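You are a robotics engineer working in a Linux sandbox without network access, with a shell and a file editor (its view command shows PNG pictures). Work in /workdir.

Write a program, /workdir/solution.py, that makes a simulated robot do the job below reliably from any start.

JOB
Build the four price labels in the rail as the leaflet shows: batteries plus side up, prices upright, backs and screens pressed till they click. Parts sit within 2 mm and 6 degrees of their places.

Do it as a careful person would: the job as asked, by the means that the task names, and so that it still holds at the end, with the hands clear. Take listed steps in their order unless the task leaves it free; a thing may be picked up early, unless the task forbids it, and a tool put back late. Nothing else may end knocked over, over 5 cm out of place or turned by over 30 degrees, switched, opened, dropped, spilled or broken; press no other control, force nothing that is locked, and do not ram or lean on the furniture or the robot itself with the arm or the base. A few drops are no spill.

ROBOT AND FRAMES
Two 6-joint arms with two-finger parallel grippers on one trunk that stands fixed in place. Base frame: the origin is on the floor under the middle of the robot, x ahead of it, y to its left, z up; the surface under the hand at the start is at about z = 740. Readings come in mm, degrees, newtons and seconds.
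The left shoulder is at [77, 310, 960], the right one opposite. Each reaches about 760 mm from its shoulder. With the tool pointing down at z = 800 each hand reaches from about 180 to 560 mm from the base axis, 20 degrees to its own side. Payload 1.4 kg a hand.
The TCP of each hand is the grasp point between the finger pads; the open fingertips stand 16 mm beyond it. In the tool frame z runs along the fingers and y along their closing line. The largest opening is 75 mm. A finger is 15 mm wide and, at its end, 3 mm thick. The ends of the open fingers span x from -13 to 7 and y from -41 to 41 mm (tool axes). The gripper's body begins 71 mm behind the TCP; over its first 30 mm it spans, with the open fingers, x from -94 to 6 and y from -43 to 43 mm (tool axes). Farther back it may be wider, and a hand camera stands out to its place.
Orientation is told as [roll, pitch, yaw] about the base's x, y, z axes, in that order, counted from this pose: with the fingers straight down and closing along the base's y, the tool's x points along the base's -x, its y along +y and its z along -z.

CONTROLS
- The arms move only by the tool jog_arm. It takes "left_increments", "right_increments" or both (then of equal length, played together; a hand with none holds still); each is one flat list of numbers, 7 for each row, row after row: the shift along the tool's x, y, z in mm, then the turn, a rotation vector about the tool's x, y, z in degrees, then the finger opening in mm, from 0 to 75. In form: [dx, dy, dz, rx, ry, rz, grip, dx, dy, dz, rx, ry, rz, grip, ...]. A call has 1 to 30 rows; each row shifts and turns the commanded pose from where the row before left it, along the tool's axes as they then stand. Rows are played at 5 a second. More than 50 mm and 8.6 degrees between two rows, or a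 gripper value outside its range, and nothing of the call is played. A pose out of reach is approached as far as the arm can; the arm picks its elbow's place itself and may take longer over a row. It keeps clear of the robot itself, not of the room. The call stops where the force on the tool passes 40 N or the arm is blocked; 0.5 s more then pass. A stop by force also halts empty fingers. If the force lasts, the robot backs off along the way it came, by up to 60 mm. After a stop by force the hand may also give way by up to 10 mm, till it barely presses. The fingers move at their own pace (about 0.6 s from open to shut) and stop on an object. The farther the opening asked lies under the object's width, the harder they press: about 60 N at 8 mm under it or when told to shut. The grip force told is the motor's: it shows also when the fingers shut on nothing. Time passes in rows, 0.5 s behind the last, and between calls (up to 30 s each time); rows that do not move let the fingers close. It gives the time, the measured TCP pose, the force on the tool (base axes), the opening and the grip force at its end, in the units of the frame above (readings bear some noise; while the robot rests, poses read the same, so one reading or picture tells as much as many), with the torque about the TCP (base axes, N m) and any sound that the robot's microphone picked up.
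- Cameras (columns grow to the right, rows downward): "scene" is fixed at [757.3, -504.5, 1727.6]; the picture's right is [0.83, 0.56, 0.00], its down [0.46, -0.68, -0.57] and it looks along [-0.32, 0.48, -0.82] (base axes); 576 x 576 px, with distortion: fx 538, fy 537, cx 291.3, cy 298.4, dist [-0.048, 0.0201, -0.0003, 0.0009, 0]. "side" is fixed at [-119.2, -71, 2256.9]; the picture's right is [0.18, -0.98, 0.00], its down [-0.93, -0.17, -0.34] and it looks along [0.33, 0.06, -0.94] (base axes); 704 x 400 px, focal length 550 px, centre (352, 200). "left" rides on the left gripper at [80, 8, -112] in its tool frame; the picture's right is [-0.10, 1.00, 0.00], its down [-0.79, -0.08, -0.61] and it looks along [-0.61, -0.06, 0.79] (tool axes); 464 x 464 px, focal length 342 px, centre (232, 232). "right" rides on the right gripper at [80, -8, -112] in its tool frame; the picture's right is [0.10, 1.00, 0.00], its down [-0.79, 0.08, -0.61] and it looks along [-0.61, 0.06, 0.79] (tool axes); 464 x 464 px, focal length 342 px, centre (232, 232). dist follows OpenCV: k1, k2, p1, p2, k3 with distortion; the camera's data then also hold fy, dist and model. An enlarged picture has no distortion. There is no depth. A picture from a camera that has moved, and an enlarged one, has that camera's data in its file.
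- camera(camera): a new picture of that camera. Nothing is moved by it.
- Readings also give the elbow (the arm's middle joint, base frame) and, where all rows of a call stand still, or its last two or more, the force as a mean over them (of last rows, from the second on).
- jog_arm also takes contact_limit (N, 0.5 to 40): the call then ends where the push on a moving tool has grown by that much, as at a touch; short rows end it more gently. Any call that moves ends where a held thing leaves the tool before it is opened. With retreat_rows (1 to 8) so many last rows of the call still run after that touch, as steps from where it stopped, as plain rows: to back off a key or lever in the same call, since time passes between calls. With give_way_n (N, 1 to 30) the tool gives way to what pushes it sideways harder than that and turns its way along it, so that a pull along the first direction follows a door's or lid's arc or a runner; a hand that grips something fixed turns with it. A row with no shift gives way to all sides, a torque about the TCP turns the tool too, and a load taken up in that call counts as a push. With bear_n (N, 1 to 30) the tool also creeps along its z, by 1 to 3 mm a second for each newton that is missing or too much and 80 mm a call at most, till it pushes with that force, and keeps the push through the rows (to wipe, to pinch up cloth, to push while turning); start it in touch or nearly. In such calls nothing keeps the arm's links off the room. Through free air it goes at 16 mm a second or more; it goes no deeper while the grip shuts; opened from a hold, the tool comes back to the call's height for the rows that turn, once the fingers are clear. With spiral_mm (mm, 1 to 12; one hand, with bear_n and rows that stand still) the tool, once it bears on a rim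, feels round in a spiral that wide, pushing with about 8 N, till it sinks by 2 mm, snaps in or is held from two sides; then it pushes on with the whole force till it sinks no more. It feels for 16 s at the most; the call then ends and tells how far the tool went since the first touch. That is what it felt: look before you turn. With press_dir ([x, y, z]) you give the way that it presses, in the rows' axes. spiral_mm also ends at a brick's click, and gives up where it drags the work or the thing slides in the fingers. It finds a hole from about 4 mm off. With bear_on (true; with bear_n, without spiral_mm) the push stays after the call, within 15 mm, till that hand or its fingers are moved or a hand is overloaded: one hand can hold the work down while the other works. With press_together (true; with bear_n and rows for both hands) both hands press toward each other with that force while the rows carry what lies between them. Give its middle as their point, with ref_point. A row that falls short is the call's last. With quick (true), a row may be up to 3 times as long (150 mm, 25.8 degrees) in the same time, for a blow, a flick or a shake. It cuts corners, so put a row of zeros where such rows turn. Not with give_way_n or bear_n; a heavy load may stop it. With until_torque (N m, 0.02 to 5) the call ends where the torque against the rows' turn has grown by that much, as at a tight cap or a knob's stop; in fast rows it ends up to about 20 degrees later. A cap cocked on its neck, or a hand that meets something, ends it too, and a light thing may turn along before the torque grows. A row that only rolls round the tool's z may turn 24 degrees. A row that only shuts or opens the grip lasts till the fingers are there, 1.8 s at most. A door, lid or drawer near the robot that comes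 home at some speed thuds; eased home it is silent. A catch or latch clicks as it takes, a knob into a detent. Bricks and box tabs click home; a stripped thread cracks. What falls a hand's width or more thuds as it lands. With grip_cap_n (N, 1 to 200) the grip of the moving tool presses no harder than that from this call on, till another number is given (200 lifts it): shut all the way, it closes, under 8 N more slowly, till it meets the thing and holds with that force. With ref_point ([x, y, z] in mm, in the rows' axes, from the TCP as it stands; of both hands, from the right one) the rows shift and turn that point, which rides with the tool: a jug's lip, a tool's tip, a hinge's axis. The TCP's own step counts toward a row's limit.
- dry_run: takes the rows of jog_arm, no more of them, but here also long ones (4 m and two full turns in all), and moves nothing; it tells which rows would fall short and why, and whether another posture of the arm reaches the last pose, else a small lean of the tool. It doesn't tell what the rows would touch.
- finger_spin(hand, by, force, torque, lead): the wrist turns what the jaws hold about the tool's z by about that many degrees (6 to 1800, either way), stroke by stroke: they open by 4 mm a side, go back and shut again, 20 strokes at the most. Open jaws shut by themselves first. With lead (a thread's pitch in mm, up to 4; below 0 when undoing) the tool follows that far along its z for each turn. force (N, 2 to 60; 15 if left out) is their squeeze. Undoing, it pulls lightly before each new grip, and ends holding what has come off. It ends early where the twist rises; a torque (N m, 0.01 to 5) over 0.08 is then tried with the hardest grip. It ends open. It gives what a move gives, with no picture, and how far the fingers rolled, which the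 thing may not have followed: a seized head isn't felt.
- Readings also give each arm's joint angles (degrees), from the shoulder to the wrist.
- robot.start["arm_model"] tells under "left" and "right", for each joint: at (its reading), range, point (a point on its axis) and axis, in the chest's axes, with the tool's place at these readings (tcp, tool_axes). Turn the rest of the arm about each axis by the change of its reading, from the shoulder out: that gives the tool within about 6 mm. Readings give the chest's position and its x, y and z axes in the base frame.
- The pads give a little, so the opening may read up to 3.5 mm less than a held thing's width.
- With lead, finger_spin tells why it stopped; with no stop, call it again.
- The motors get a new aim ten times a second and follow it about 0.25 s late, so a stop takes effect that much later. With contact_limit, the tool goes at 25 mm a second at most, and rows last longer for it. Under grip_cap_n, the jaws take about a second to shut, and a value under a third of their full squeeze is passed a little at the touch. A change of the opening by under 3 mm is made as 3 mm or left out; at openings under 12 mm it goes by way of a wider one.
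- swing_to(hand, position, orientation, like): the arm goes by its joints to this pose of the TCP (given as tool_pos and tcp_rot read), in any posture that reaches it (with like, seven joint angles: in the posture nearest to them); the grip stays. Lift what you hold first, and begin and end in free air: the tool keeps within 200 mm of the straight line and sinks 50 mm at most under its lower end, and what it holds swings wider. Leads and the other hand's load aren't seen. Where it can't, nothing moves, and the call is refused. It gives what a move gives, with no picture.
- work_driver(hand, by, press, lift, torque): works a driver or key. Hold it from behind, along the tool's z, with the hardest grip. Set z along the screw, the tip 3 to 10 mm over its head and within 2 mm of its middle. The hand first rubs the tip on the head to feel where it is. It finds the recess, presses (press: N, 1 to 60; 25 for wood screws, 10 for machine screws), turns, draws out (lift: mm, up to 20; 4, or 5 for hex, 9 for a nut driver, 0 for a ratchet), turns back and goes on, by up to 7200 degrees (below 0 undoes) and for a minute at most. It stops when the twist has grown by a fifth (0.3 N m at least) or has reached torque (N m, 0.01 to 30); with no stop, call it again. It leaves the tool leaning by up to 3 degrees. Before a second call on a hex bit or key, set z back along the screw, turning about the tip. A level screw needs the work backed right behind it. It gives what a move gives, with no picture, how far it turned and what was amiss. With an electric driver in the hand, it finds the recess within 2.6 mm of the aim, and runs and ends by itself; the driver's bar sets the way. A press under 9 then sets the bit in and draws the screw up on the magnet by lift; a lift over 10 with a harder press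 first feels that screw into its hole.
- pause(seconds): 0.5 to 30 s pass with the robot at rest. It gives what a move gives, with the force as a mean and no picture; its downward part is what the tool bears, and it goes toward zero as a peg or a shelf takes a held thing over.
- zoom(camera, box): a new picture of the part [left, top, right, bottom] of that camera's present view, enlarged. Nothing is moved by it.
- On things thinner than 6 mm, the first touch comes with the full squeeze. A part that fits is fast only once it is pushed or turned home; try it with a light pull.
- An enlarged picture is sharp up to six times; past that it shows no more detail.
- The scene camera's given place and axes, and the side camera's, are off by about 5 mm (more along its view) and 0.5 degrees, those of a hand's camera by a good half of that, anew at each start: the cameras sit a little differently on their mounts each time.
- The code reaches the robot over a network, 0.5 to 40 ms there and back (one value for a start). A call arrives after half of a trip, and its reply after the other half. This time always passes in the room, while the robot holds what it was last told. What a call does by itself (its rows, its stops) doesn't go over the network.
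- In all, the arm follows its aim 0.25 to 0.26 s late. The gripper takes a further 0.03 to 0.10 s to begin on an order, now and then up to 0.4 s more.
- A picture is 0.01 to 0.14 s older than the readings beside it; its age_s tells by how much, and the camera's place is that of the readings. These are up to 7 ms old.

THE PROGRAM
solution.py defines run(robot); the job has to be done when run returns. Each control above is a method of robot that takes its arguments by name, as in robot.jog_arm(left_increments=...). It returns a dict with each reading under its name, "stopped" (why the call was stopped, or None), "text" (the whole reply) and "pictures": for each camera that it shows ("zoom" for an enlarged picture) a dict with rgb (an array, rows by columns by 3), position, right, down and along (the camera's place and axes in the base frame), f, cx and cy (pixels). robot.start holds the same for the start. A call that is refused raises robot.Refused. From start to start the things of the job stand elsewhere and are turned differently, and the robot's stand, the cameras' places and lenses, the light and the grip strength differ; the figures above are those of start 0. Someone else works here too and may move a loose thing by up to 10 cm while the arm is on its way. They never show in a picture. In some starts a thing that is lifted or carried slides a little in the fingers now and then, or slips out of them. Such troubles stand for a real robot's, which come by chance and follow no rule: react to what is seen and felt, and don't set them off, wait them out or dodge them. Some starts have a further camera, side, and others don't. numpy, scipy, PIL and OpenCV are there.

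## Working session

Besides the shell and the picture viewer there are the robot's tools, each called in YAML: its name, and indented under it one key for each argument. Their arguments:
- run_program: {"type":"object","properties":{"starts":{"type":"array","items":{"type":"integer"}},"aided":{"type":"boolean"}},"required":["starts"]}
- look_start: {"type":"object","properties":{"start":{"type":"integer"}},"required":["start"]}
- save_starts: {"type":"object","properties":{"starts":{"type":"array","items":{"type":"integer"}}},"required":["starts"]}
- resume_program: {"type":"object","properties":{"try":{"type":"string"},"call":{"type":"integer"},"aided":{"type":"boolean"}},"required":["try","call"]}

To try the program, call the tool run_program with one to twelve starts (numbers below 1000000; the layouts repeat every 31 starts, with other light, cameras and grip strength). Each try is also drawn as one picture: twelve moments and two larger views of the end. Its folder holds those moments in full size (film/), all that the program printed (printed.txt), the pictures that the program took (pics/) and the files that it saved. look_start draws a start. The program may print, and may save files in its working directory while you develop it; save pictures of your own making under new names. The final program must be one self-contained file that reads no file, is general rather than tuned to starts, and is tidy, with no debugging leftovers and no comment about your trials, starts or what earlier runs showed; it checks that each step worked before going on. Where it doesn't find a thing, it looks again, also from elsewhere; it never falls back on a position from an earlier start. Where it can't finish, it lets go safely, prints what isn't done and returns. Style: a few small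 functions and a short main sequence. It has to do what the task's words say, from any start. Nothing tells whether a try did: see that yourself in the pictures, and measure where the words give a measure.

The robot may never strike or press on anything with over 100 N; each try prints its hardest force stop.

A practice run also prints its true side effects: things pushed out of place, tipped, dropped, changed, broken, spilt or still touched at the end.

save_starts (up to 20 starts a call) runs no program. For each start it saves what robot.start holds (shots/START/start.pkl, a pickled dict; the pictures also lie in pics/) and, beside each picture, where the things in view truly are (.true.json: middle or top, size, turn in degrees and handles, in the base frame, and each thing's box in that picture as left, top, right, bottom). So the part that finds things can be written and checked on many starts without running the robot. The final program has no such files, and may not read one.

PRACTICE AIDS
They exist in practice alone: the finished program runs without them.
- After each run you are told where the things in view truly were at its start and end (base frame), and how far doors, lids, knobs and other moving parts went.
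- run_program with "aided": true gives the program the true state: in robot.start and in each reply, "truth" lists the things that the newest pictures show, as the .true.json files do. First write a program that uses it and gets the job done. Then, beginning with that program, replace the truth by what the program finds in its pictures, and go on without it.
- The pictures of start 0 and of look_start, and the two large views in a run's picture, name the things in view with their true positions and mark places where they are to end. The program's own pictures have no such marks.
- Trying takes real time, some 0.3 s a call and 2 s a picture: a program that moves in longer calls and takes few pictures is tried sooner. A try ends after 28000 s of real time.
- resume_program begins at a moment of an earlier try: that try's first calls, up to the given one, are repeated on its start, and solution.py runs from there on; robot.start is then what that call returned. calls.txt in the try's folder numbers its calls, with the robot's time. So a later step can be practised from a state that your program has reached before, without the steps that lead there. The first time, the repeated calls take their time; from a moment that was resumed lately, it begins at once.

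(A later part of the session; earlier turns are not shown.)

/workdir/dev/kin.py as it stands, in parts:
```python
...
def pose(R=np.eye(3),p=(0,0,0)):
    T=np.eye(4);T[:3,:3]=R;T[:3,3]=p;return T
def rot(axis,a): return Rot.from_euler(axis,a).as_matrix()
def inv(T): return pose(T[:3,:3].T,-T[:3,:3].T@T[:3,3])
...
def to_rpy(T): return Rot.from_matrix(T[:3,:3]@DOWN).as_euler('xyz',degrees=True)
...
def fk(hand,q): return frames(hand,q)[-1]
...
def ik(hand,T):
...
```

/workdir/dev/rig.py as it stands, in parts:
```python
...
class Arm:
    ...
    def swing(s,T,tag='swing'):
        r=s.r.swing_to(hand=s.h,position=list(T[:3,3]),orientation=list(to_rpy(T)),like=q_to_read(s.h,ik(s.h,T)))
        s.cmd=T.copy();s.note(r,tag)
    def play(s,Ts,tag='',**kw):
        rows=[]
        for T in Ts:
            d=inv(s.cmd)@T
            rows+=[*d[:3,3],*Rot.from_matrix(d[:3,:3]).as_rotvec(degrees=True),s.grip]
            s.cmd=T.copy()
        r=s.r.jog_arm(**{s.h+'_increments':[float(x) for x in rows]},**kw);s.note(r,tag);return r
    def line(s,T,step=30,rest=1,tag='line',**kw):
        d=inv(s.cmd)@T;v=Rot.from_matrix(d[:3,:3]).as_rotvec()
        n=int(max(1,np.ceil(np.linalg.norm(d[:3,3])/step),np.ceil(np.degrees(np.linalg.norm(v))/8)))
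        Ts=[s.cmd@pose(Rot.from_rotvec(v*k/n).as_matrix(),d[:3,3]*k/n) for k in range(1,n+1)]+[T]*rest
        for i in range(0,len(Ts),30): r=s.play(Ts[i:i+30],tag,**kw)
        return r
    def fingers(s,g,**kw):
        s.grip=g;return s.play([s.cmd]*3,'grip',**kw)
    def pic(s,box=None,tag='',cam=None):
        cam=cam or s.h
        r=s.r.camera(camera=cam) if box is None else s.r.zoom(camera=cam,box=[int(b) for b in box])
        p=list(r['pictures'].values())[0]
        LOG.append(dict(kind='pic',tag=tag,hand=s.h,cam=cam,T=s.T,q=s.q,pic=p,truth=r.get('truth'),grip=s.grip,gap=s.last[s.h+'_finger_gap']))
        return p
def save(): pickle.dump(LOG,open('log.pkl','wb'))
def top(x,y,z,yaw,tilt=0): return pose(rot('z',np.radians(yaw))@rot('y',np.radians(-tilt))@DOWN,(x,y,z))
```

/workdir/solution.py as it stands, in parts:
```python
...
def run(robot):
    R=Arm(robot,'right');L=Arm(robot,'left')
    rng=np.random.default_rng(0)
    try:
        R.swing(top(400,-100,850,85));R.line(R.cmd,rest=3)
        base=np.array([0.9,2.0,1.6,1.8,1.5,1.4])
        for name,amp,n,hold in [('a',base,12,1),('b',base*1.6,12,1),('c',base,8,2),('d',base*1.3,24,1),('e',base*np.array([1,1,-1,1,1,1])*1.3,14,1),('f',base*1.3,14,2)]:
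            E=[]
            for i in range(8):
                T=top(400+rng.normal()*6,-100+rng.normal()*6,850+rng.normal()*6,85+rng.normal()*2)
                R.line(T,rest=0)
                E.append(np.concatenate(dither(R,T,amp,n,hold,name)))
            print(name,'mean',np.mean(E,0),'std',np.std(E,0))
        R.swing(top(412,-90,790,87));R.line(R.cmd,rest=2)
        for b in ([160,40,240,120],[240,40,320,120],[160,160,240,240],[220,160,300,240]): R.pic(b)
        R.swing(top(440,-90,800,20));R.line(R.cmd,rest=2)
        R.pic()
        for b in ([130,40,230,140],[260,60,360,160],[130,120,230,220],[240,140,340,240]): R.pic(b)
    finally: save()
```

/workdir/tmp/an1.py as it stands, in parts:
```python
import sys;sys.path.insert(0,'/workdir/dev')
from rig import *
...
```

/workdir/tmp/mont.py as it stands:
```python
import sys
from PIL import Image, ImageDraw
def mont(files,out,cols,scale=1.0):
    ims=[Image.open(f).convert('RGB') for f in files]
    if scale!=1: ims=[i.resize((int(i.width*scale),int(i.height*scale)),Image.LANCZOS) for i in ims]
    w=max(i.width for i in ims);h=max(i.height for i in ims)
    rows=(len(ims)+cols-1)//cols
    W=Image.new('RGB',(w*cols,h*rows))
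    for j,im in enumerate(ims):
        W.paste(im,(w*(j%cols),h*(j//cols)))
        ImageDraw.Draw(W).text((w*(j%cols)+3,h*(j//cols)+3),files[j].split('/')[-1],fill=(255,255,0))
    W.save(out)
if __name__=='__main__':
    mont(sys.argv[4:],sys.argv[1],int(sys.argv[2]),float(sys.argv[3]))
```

View /workdir/tmp/m.png

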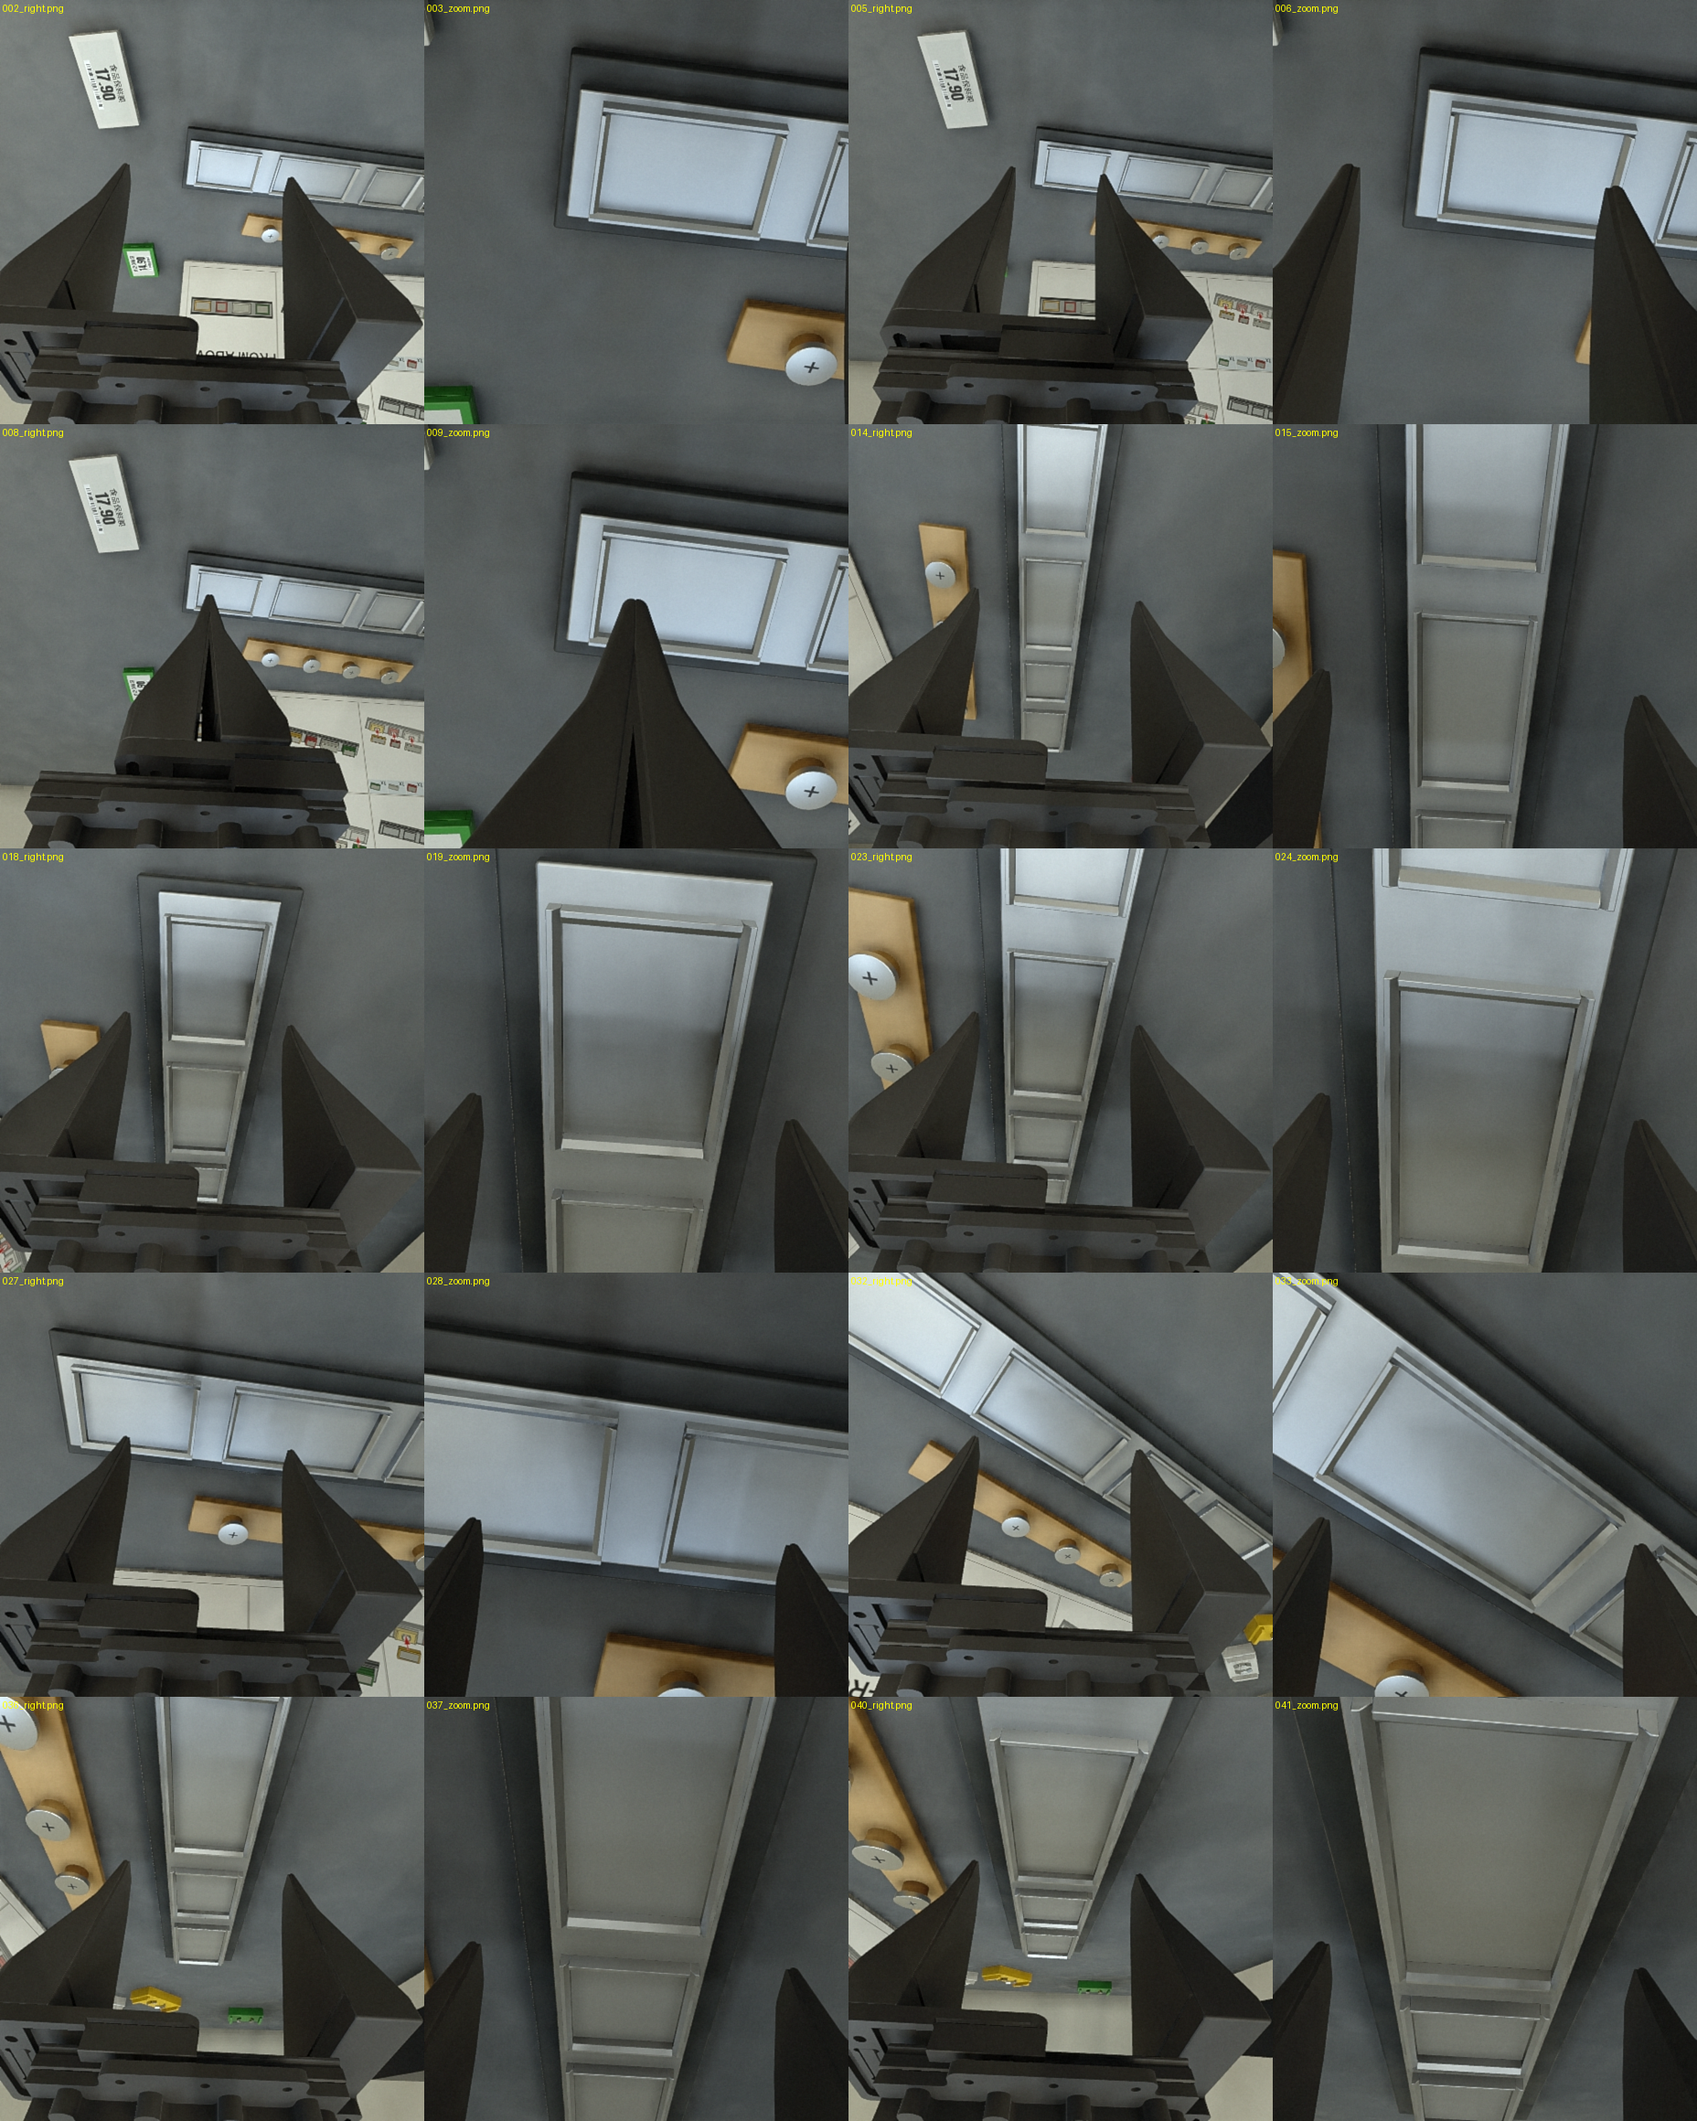

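```bash
cd /workdir; python3 - <<'E'
s=open('solution.py').read()
s=s.replace("base=np.array([0.9,2.0,1.6,1.8,1.5,1.4])","base=np.array([0.9,2.0,-1.6,-1.6,1.5,1.4])")
s=s.replace("('e',base*np.array([1,1,-1,1,1,1])*1.3,14,1)","('e',base*np.array([1,1,1,-1,-1,1])*1.3,14,1)")
open('solution.py','w').write(s)
E
rm tmp/m.png
```

```text
(no output)
```

run_program:
  starts: [0]
  aided: true

```text
start 0: the program ran to its end; ended at 246 s after 111 calls; force stops 0; side effects: none; picture: runs/007_start0/film.png
truly, at the start (base frame, mm): label rail middle [418.0, 57.0, 751.0], turned 87.0 degrees; coin battery middle [527.0, 159.0, 759.0], turned -96.0 degrees; coin battery middle [520.0, 99.0, 759.0], turned -96.0 degrees; coin battery middle [514.0, 39.0, 759.0], turned -96.0 degrees; coin battery middle [508.0, -20.0, 759.0], turned -96.0 degrees; green label back middle [339.0, 515.0, 751.0], turned 3.0 degrees; green label screen middle [590.0, -199.0, 746.0], turned -173.0 degrees; white label back middle [596.0, 484.0, 751.0], turned -120.0 degrees; white label screen middle [331.0, -222.0, 746.0], turned 10.0 degrees; red label back middle [261.0, 327.0, 751.0], turned 90.0 degrees; red label screen middle [197.0, -284.0, 746.0], turned -62.0 degrees; yellow label back middle [498.0, 431.0, 751.0], turned 129.0 degrees; yellow label screen middle [450.0, -437.0, 746.0], turned 150.0 degrees; battery board middle [517.0, 69.0, 748.0], turned -96.0 degrees; leaflet middle [686.0, 74.0, 873.0], turned -91.0 degrees
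truly, at the end (base frame, mm): label rail middle [418.0, 57.0, 751.0], turned 87.0 degrees; coin battery middle [527.0, 159.0, 759.0], turned -96.0 degrees; coin battery middle [520.0, 99.0, 759.0], turned -96.0 degrees; coin battery middle [514.0, 39.0, 759.0], turned -96.0 degrees; coin battery middle [508.0, -20.0, 759.0], turned -96.0 degrees; green label back middle [339.0, 515.0, 751.0], turned 3.0 degrees; green label screen middle [590.0, -199.0, 746.0], turned -173.0 degrees; white label back middle [596.0, 484.0, 751.0], turned -120.0 degrees; white label screen middle [331.0, -222.0, 746.0], turned 10.0 degrees; red label back middle [261.0, 327.0, 751.0], turned 90.0 degrees; red label screen middle [197.0, -284.0, 746.0], turned -62.0 degrees; yellow label back middle [498.0, 431.0, 751.0], turned 129.0 degrees; yellow label screen middle [450.0, -437.0, 746.0], turned 150.0 degrees; battery board middle [517.0, 69.0, 748.0], turned -96.0 degrees; leaflet middle [686.0, 74.0, 873.0], turned -91.0 degrees
a mean [-0.07 -0.41 -0.04  0.17 -0.09 -0.13 -0.45  0.01 -2.76] std [0.15 0.51 0.22 0.04 0.04 0.15 0.83 0.84 2.74]
b mean [-0.11 -0.64  0.01  0.07  0.05 -0.14 -1.29  0.29 -4.17] std [0.04 0.26 0.17 0.11 0.06 0.1  0.82 0.65 1.93]
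c mean [ 0.03 -0.18 -0.17 -0.01  0.02 -0.09 -1.11 -0.9  -1.85] std [0.04 0.09 0.14 0.07 0.04 0.08 0.51 0.43 0.64]
d mean [-0.09 -0.31 -0.02  0.02  0.04 -0.25 -1.11  0.3  -2.06] std [0.06 0.41 0.18 0.12 0.04 0.09 0.92 0.58 2.39]
e mean [-0.14 -0.43 -0.04 -0.06  0.08 -0.3  -1.92  0.28 -2.96] std [0.08 0.43 0.17 0.07 0.03 0.11 0.77 0.9  2.75]
f mean [-0.02 -0.12 -0.15  0.01  0.02 -0.45 -1.27 -0.34 -1.33] std [0.03 0.13 0.17 0.08 0.09 0.11 0.67 0.57 0.59]
```

```bash
cd /workdir; d=$(ls -d runs/* | tail -1); cat $d/printed.txt; ls $d/pics | wc -l; python3 tmp/mont.py tmp/m.png 3 1 $(ls $d/pics/*.png | tail -n +5 | head -20)
```

```text
a mean [-0.07 -0.41 -0.04  0.17 -0.09 -0.13 -0.45  0.01 -2.76] std [0.15 0.51 0.22 0.04 0.04 0.15 0.83 0.84 2.74]
b mean [-0.11 -0.64  0.01  0.07  0.05 -0.14 -1.29  0.29 -4.17] std [0.04 0.26 0.17 0.11 0.06 0.1  0.82 0.65 1.93]
c mean [ 0.03 -0.18 -0.17 -0.01  0.02 -0.09 -1.11 -0.9  -1.85] std [0.04 0.09 0.14 0.07 0.04 0.08 0.51 0.43 0.64]
d mean [-0.09 -0.31 -0.02  0.02  0.04 -0.25 -1.11  0.3  -2.06] std [0.06 0.41 0.18 0.12 0.04 0.09 0.92 0.58 2.39]
e mean [-0.14 -0.43 -0.04 -0.06  0.08 -0.3  -1.92  0.28 -2.96] std [0.08 0.43 0.17 0.07 0.03 0.11 0.77 0.9  2.75]
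f mean [-0.02 -0.12 -0.15  0.01  0.02 -0.45 -1.27 -0.34 -1.33] std [0.03 0.13 0.17 0.08 0.09 0.11 0.67 0.57 0.59]
26
```

View /workdir/tmp/m.png

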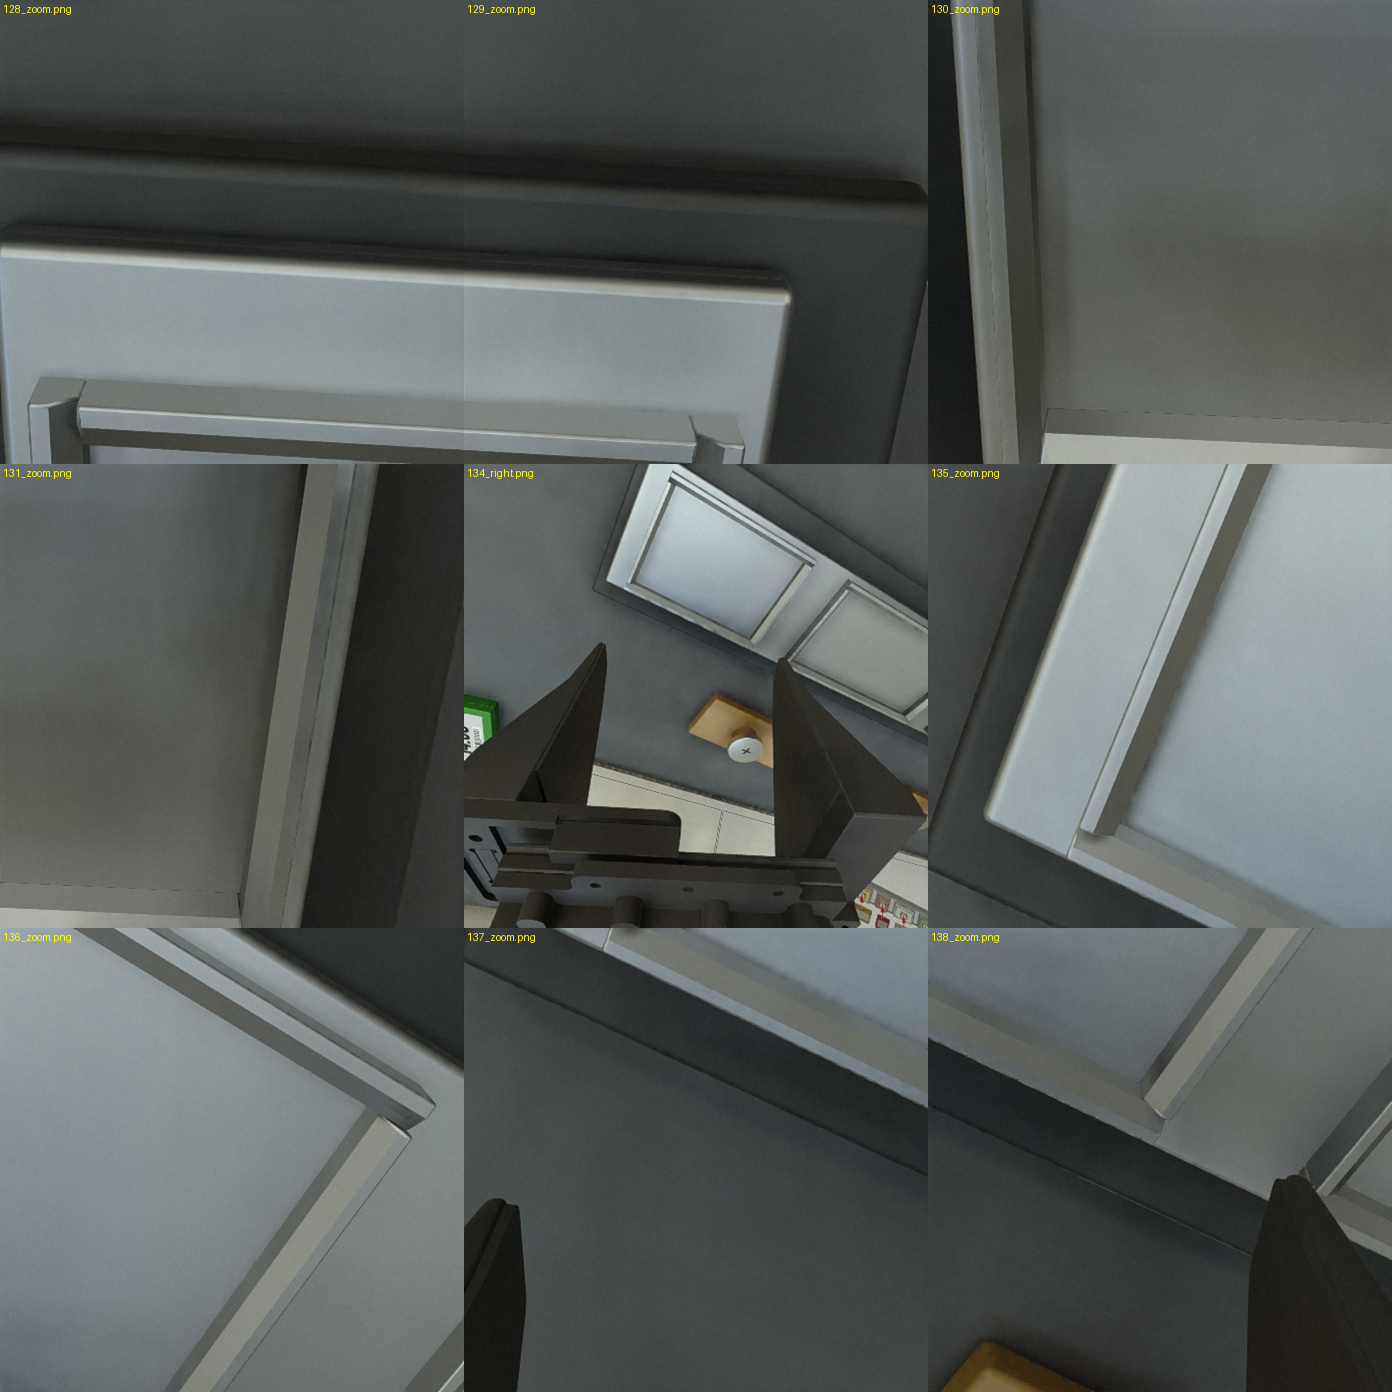

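```bash
cd /workdir; cat > dev/viz.py <<'E'
import numpy as np,cv2,json
from PIL import Image
from kin import *
def loadpic(f):
    p=json.load(open(f[:-4]+'.json'));p['rgb']=np.array(Image.open(f).convert('RGB'));return p
def campose(p): return pose(Rot.from_matrix(np.c_[p['right'],p['down'],p['along']]).as_matrix(),p['position'])
def proj(p,X):
    return np.stack([X[...,0]/X[...,2]*p['f']+p['cx'],X[...,1]/X[...,2]*p['f']+p['cy']],-1)
def rectify(p,T,xr,yr,z,s):
    x,y=np.meshgrid(np.arange(xr[0],xr[1],1/s),np.arange(yr[1],yr[0],-1/s))
    X=np.stack([x,y,x*0+z],-1)@T[:3,:3].T+T[:3,3]
    u=proj(p,X).astype(np.float32)-0.5
    return cv2.remap(p['rgb'],u[...,0],u[...,1],cv2.INTER_CUBIC)
E
python3 - <<'E'
import sys;sys.path.insert(0,'/workdir/dev')
from viz import *
p=loadpic('runs/003_start0/pics/008_zoom.png')
T=inv(campose(p))@pose(rot('z',np.radians(87)),(418,57,740))
im=rectify(p,T,(-220,220),(-60,60),16,4)
for x in range(-220,220,10): cv2.line(im,((x+220)*4,0),((x+220)*4,20 if x%50==0 else 8),(255,255,0)); 
for x in range(-200,220,50): cv2.putText(im,str(x),((x+220)*4,32),0,0.4,(255,255,0))
for y in range(-60,60,10): cv2.line(im,(0,(60-y)*4),(10,(60-y)*4),(255,255,0))
Image.fromarray(im).save('tmp/m.png')
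E
```

```text
(no output)
```

View /workdir/tmp/m.png

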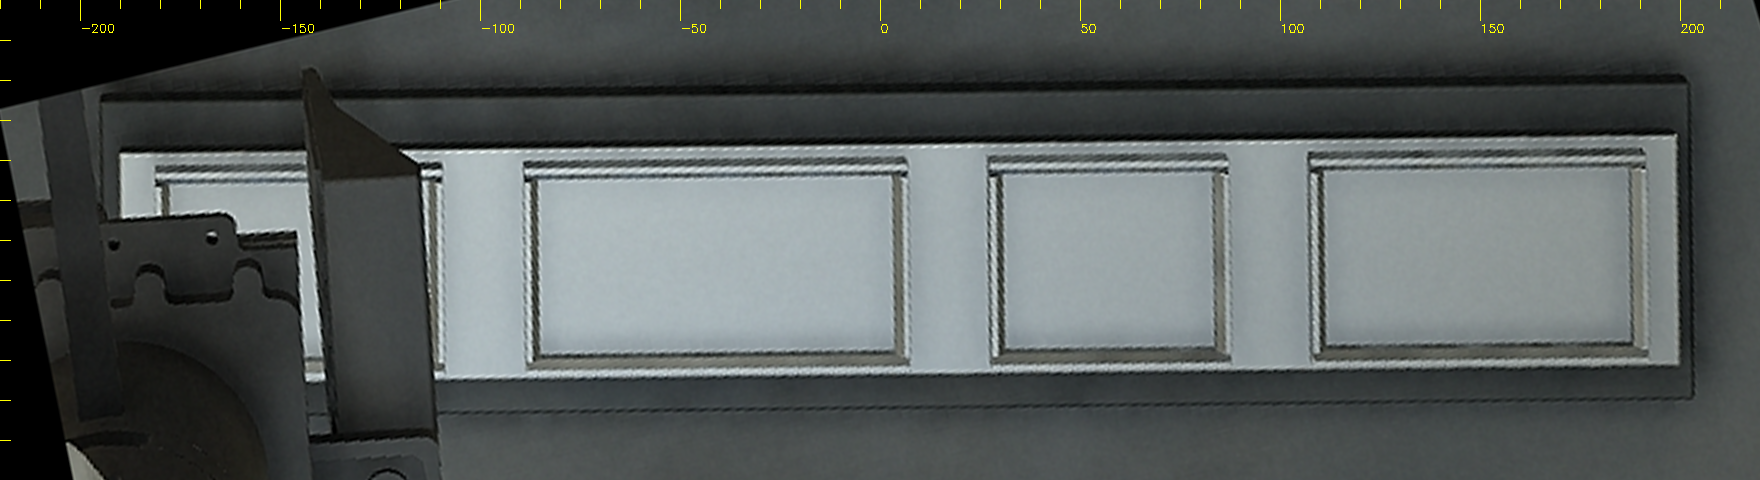

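```bash
cd /workdir; cat >> dev/rig.py <<'E'
AMP=np.radians([0.9,2.0,-1.6,-1.6,1.5,1.4])
def settle(A,T,n=6,k=1.0,tag='settle'):
    q0=ik(A.h,T);Ts=[]
    for i in range(n):
        Ts+=[fk(A.h,q0+k*AMP*(1-0.7*i/(n-1))*(-1)**i)]*2
    A.play(Ts+[T],tag=tag)
def shift(T,x=0,y=0,z=0):
    T=T.copy();T[:3,3]+=(x,y,z);return T
def show(A,tag=''):
    r=A.last
    print(tag,'t',r['time'],'p',A.T[:3,3],to_rpy(A.T),'cmd-p',A.cmd[:3,3]-A.T[:3,3],'F',A.F,'gap',r[A.h+'_finger_gap'],r[A.h+'_finger_force'],[l for l in r['text'].split('\n') if not l.startswith(('time','left','right','chest'))])
E
cat > solution.py <<'E'
import sys; sys.path.insert(0,'/workdir/dev')
from rig import *
def run(robot):
    R=Arm(robot,'right');L=Arm(robot,'left')
    try:
        R.swing(top(350,-20,830,0));R.line(R.cmd,rest=2)
        L.swing(top(330,170,850,-90,35));L.line(L.cmd,rest=2)
        L.pic(tag='prof');L.pic([160,170,320,330],tag='prof')
        R.fingers(0);L.pic([190,190,280,280],tag='prof');R.fingers(75)
        R.swing(top(350,-20,830,90));R.line(R.cmd,rest=2)
        L.pic(tag='prof')
        T=top(331,-222,800,10)
        R.swing(T);settle(R,T);show(R);R.pic(tag='screen');R.pic([110,40,350,280],tag='screen')
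        T=top(331,-222,775,10)
        R.line(T,step=5);settle(R,T);show(R);R.pic(tag='screen')
        for z in range(771,745,-3):
            R.line(top(331,-222,z,10));show(R,z)
        R.pic(tag='screen')
        R.line(top(331,-222,754,10));show(R)
        R.fingers(0);show(R,'shut');R.pic(tag='held')
        R.line(top(331,-222,800,10),step=10);show(R,'up');R.pic(tag='held')
        R.swing(top(350,-20,900,90,60));R.line(R.cmd,rest=2);show(R)
        L.pic(tag='under');L.pic([140,200,320,380],tag='under')
    finally: save()
E
```

```text
(no output)
```

run_program:
  starts: [0]
  aided: true

```text
start 0: the program ran to its end; ended at 34 s after 38 calls; force stops 0; side effects: el front white is still touched; picture: runs/008_start0/film.png
truly, at the start (base frame, mm): label rail middle [418.0, 57.0, 751.0], turned 87.0 degrees; coin battery middle [527.0, 159.0, 759.0], turned -96.0 degrees; coin battery middle [520.0, 99.0, 759.0], turned -96.0 degrees; coin battery middle [514.0, 39.0, 759.0], turned -96.0 degrees; coin battery middle [508.0, -20.0, 759.0], turned -96.0 degrees; green label back middle [339.0, 515.0, 751.0], turned 3.0 degrees; green label screen middle [590.0, -199.0, 746.0], turned -173.0 degrees; white label back middle [596.0, 484.0, 751.0], turned -120.0 degrees; white label screen middle [331.0, -222.0, 746.0], turned 10.0 degrees; red label back middle [261.0, 327.0, 751.0], turned 90.0 degrees; red label screen middle [197.0, -284.0, 746.0], turned -62.0 degrees; yellow label back middle [498.0, 431.0, 751.0], turned 129.0 degrees; yellow label screen middle [450.0, -437.0, 746.0], turned 150.0 degrees; battery board middle [517.0, 69.0, 748.0], turned -96.0 degrees; leaflet middle [686.0, 74.0, 873.0],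 turned -91.0 degrees
truly, at the end (base frame, mm): label rail middle [418.0, 57.0, 751.0], turned 87.0 degrees; coin battery middle [527.0, 159.0, 759.0], turned -96.0 degrees; coin battery middle [520.0, 99.0, 759.0], turned -96.0 degrees; coin battery middle [514.0, 39.0, 759.0], turned -96.0 degrees; coin battery middle [508.0, -20.0, 759.0], turned -96.0 degrees; green label back middle [339.0, 515.0, 751.0], turned 3.0 degrees; green label screen middle [590.0, -199.0, 746.0], turned -173.0 degrees; white label back middle [596.0, 484.0, 751.0], turned -120.0 degrees; white label screen middle [343.0, -21.0, 885.0], turned 89.0 degrees; red label back middle [261.0, 327.0, 751.0], turned 90.0 degrees; red label screen middle [197.0, -284.0, 746.0], turned -62.0 degrees; yellow label back middle [498.0, 431.0, 751.0], turned 129.0 degrees; yellow label screen middle [450.0, -437.0, 746.0], turned 150.0 degrees; battery board middle [517.0, 69.0, 748.0], turned -96.0 degrees; leaflet middle [686.0, 74.0, 873.0], turned -91.0 degrees
 t 14.7 p [ 330.2 -222.1  799.1] [-0.   0.2 10.1] cmd-p [0.8 0.1 0.9] F [-1.   -0.1  -1.    0.02  0.    0.03] gap 75.0 0.0 []
 t 19.6 p [ 329.5 -223.1  773.8] [-0.1  0.3 10. ] cmd-p [1.5 1.1 1.2] F [-1.7  -1.5  -0.3   0.02 -0.03  0.03] gap 75.0 0.0 []
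771 t 20.5 p [ 329.8 -222.7  773.5] [-0.1  0.2 10.1] cmd-p [ 1.2  0.7 -2.5] F [-2.5  -1.2   2.    0.01  0.04  0.  ] gap 75.0 0.0 []
768 t 21.5 p [ 330.7 -222.5  771.6] [ 0.   0.  10.1] cmd-p [ 0.3  0.5 -3.6] F [-2.3  -0.2   1.5  -0.01  0.03  0.03] gap 75.0 0.0 []
765 t 22.4 p [ 333.1 -222.1  769.9] [ 0.  -0.5 10. ] cmd-p [-2.1  0.1 -4.9] F [-2.3  -1.1   3.   -0.02  0.1   0.01] gap 75.0 0.0 []
762 t 23.3 p [ 333.7 -221.7  767.1] [ 0.  -0.5 10. ] cmd-p [-2.7 -0.3 -5.1] F [-0.7  -0.9   3.1  -0.02  0.06  0.  ] gap 75.0 0.1 []
759 t 24.2 p [ 334.8 -221.2  765.2] [ 0.  -0.8 10.1] cmd-p [-3.8 -0.8 -6.2] F [-0.7  -0.9   3.7  -0.03  0.09  0.02] gap 75.0 0.2 []
756 t 25.1 p [ 335.3 -221.1  762.1] [ 0.  -0.8 10.1] cmd-p [-4.3 -0.9 -6.1] F [-1.3   0.    2.2   0.02  0.04  0.02] gap 75.0 0.0 []
753 t 26.1 p [ 336.  -220.8  759.1] [ 0.  -0.9 10.1] cmd-p [-5.  -1.2 -6.1] F [ 0.9   0.3   2.   -0.03  0.04  0.  ] gap 75.0 0.0 []
750 t 27.0 p [ 335.9 -221.   756.1] [ 0.  -0.8 10.1] cmd-p [-4.9 -1.  -6.1] F [-1.    0.6   4.1  -0.03  0.02  0.01] gap 75.0 0.1 []
747 t 27.9 p [ 336.2 -220.9  755.6] [ 0.  -0.9 10.1] cmd-p [-5.2 -1.1 -8.6] F [ 0.   -0.6   5.5  -0.12  0.05 -0.03] gap 75.0 0.1 []
 t 28.8 p [ 336.1 -221.   755.9] [ 0.  -0.8 10.1] cmd-p [-5.1 -1.  -1.9] F [ 0.8  -0.6   2.7  -0.07 -0.05  0.07] gap 75.0 0.1 []
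shut t 30.2 p [ 336.2 -221.8  756. ] [-0.1 -0.8 10. ] cmd-p [-5.2 -0.2 -2. ] F [-0.5   0.4   1.6   0.01 -0.09  0.04] gap 43.2 60.1 []
up t 31.9 p [ 324.7 -224.8  792.3] [-0.3  1.7 10. ] cmd-p [6.3 2.8 7.7] F [-0.3  -0.1  -3.    0.   -0.04  0.01] gap 43.2 60.2 []
 t 34.2 p [345.8 -25.  893.4] [  2.6 -58.7  86.9] cmd-p [4.2 5.  6.6] F [-3.8  -0.3  -0.1  -0.09  0.08 -0.08] gap 43.2 60.1 []
```

```bash
cd /workdir; d=$(ls -d runs/* | tail -1); cat $d/printed.txt; rm tmp/m.png; python3 tmp/mont.py tmp/m.png 4 1 $(ls $d/pics/*.png | tail -n +5 | head -20)
```

```text
 t 14.7 p [ 330.2 -222.1  799.1] [-0.   0.2 10.1] cmd-p [0.8 0.1 0.9] F [-1.   -0.1  -1.    0.02  0.    0.03] gap 75.0 0.0 []
 t 19.6 p [ 329.5 -223.1  773.8] [-0.1  0.3 10. ] cmd-p [1.5 1.1 1.2] F [-1.7  -1.5  -0.3   0.02 -0.03  0.03] gap 75.0 0.0 []
771 t 20.5 p [ 329.8 -222.7  773.5] [-0.1  0.2 10.1] cmd-p [ 1.2  0.7 -2.5] F [-2.5  -1.2   2.    0.01  0.04  0.  ] gap 75.0 0.0 []
768 t 21.5 p [ 330.7 -222.5  771.6] [ 0.   0.  10.1] cmd-p [ 0.3  0.5 -3.6] F [-2.3  -0.2   1.5  -0.01  0.03  0.03] gap 75.0 0.0 []
765 t 22.4 p [ 333.1 -222.1  769.9] [ 0.  -0.5 10. ] cmd-p [-2.1  0.1 -4.9] F [-2.3  -1.1   3.   -0.02  0.1   0.01] gap 75.0 0.0 []
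762 t 23.3 p [ 333.7 -221.7  767.1] [ 0.  -0.5 10. ] cmd-p [-2.7 -0.3 -5.1] F [-0.7  -0.9   3.1  -0.02  0.06  0.  ] gap 75.0 0.1 []
759 t 24.2 p [ 334.8 -221.2  765.2] [ 0.  -0.8 10.1] cmd-p [-3.8 -0.8 -6.2] F [-0.7  -0.9   3.7  -0.03  0.09  0.02] gap 75.0 0.2 []
756 t 25.1 p [ 335.3 -221.1  762.1] [ 0.  -0.8 10.1] cmd-p [-4.3 -0.9 -6.1] F [-1.3   0.    2.2   0.02  0.04  0.02] gap 75.0 0.0 []
753 t 26.1 p [ 336.  -220.8  759.1] [ 0.  -0.9 10.1] cmd-p [-5.  -1.2 -6.1] F [ 0.9   0.3   2.   -0.03  0.04  0.  ] gap 75.0 0.0 []
750 t 27.0 p [ 335.9 -221.   756.1] [ 0.  -0.8 10.1] cmd-p [-4.9 -1.  -6.1] F [-1.    0.6   4.1  -0.03  0.02  0.01] gap 75.0 0.1 []
747 t 27.9 p [ 336.2 -220.9  755.6] [ 0.  -0.9 10.1] cmd-p [-5.2 -1.1 -8.6] F [ 0.   -0.6   5.5  -0.12  0.05 -0.03] gap 75.0 0.1 []
 t 28.8 p [ 336.1 -221.   755.9] [ 0.  -0.8 10.1] cmd-p [-5.1 -1.  -1.9] F [ 0.8  -0.6   2.7  -0.07 -0.05  0.07] gap 75.0 0.1 []
shut t 30.2 p [ 336.2 -221.8  756. ] [-0.1 -0.8 10. ] cmd-p [-5.2 -0.2 -2. ] F [-0.5   0.4   1.6   0.01 -0.09  0.04] gap 43.2 60.1 []
up t 31.9 p [ 324.7 -224.8  792.3] [-0.3  1.7 10. ] cmd-p [6.3 2.8 7.7] F [-0.3  -0.1  -3.    0.   -0.04  0.01] gap 43.2 60.2 []
 t 34.2 p [345.8 -25.  893.4] [  2.6 -58.7  86.9] cmd-p [4.2 5.  6.6] F [-3.8  -0.3  -0.1  -0.09  0.08 -0.08] gap 43.2 60.1 []
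```

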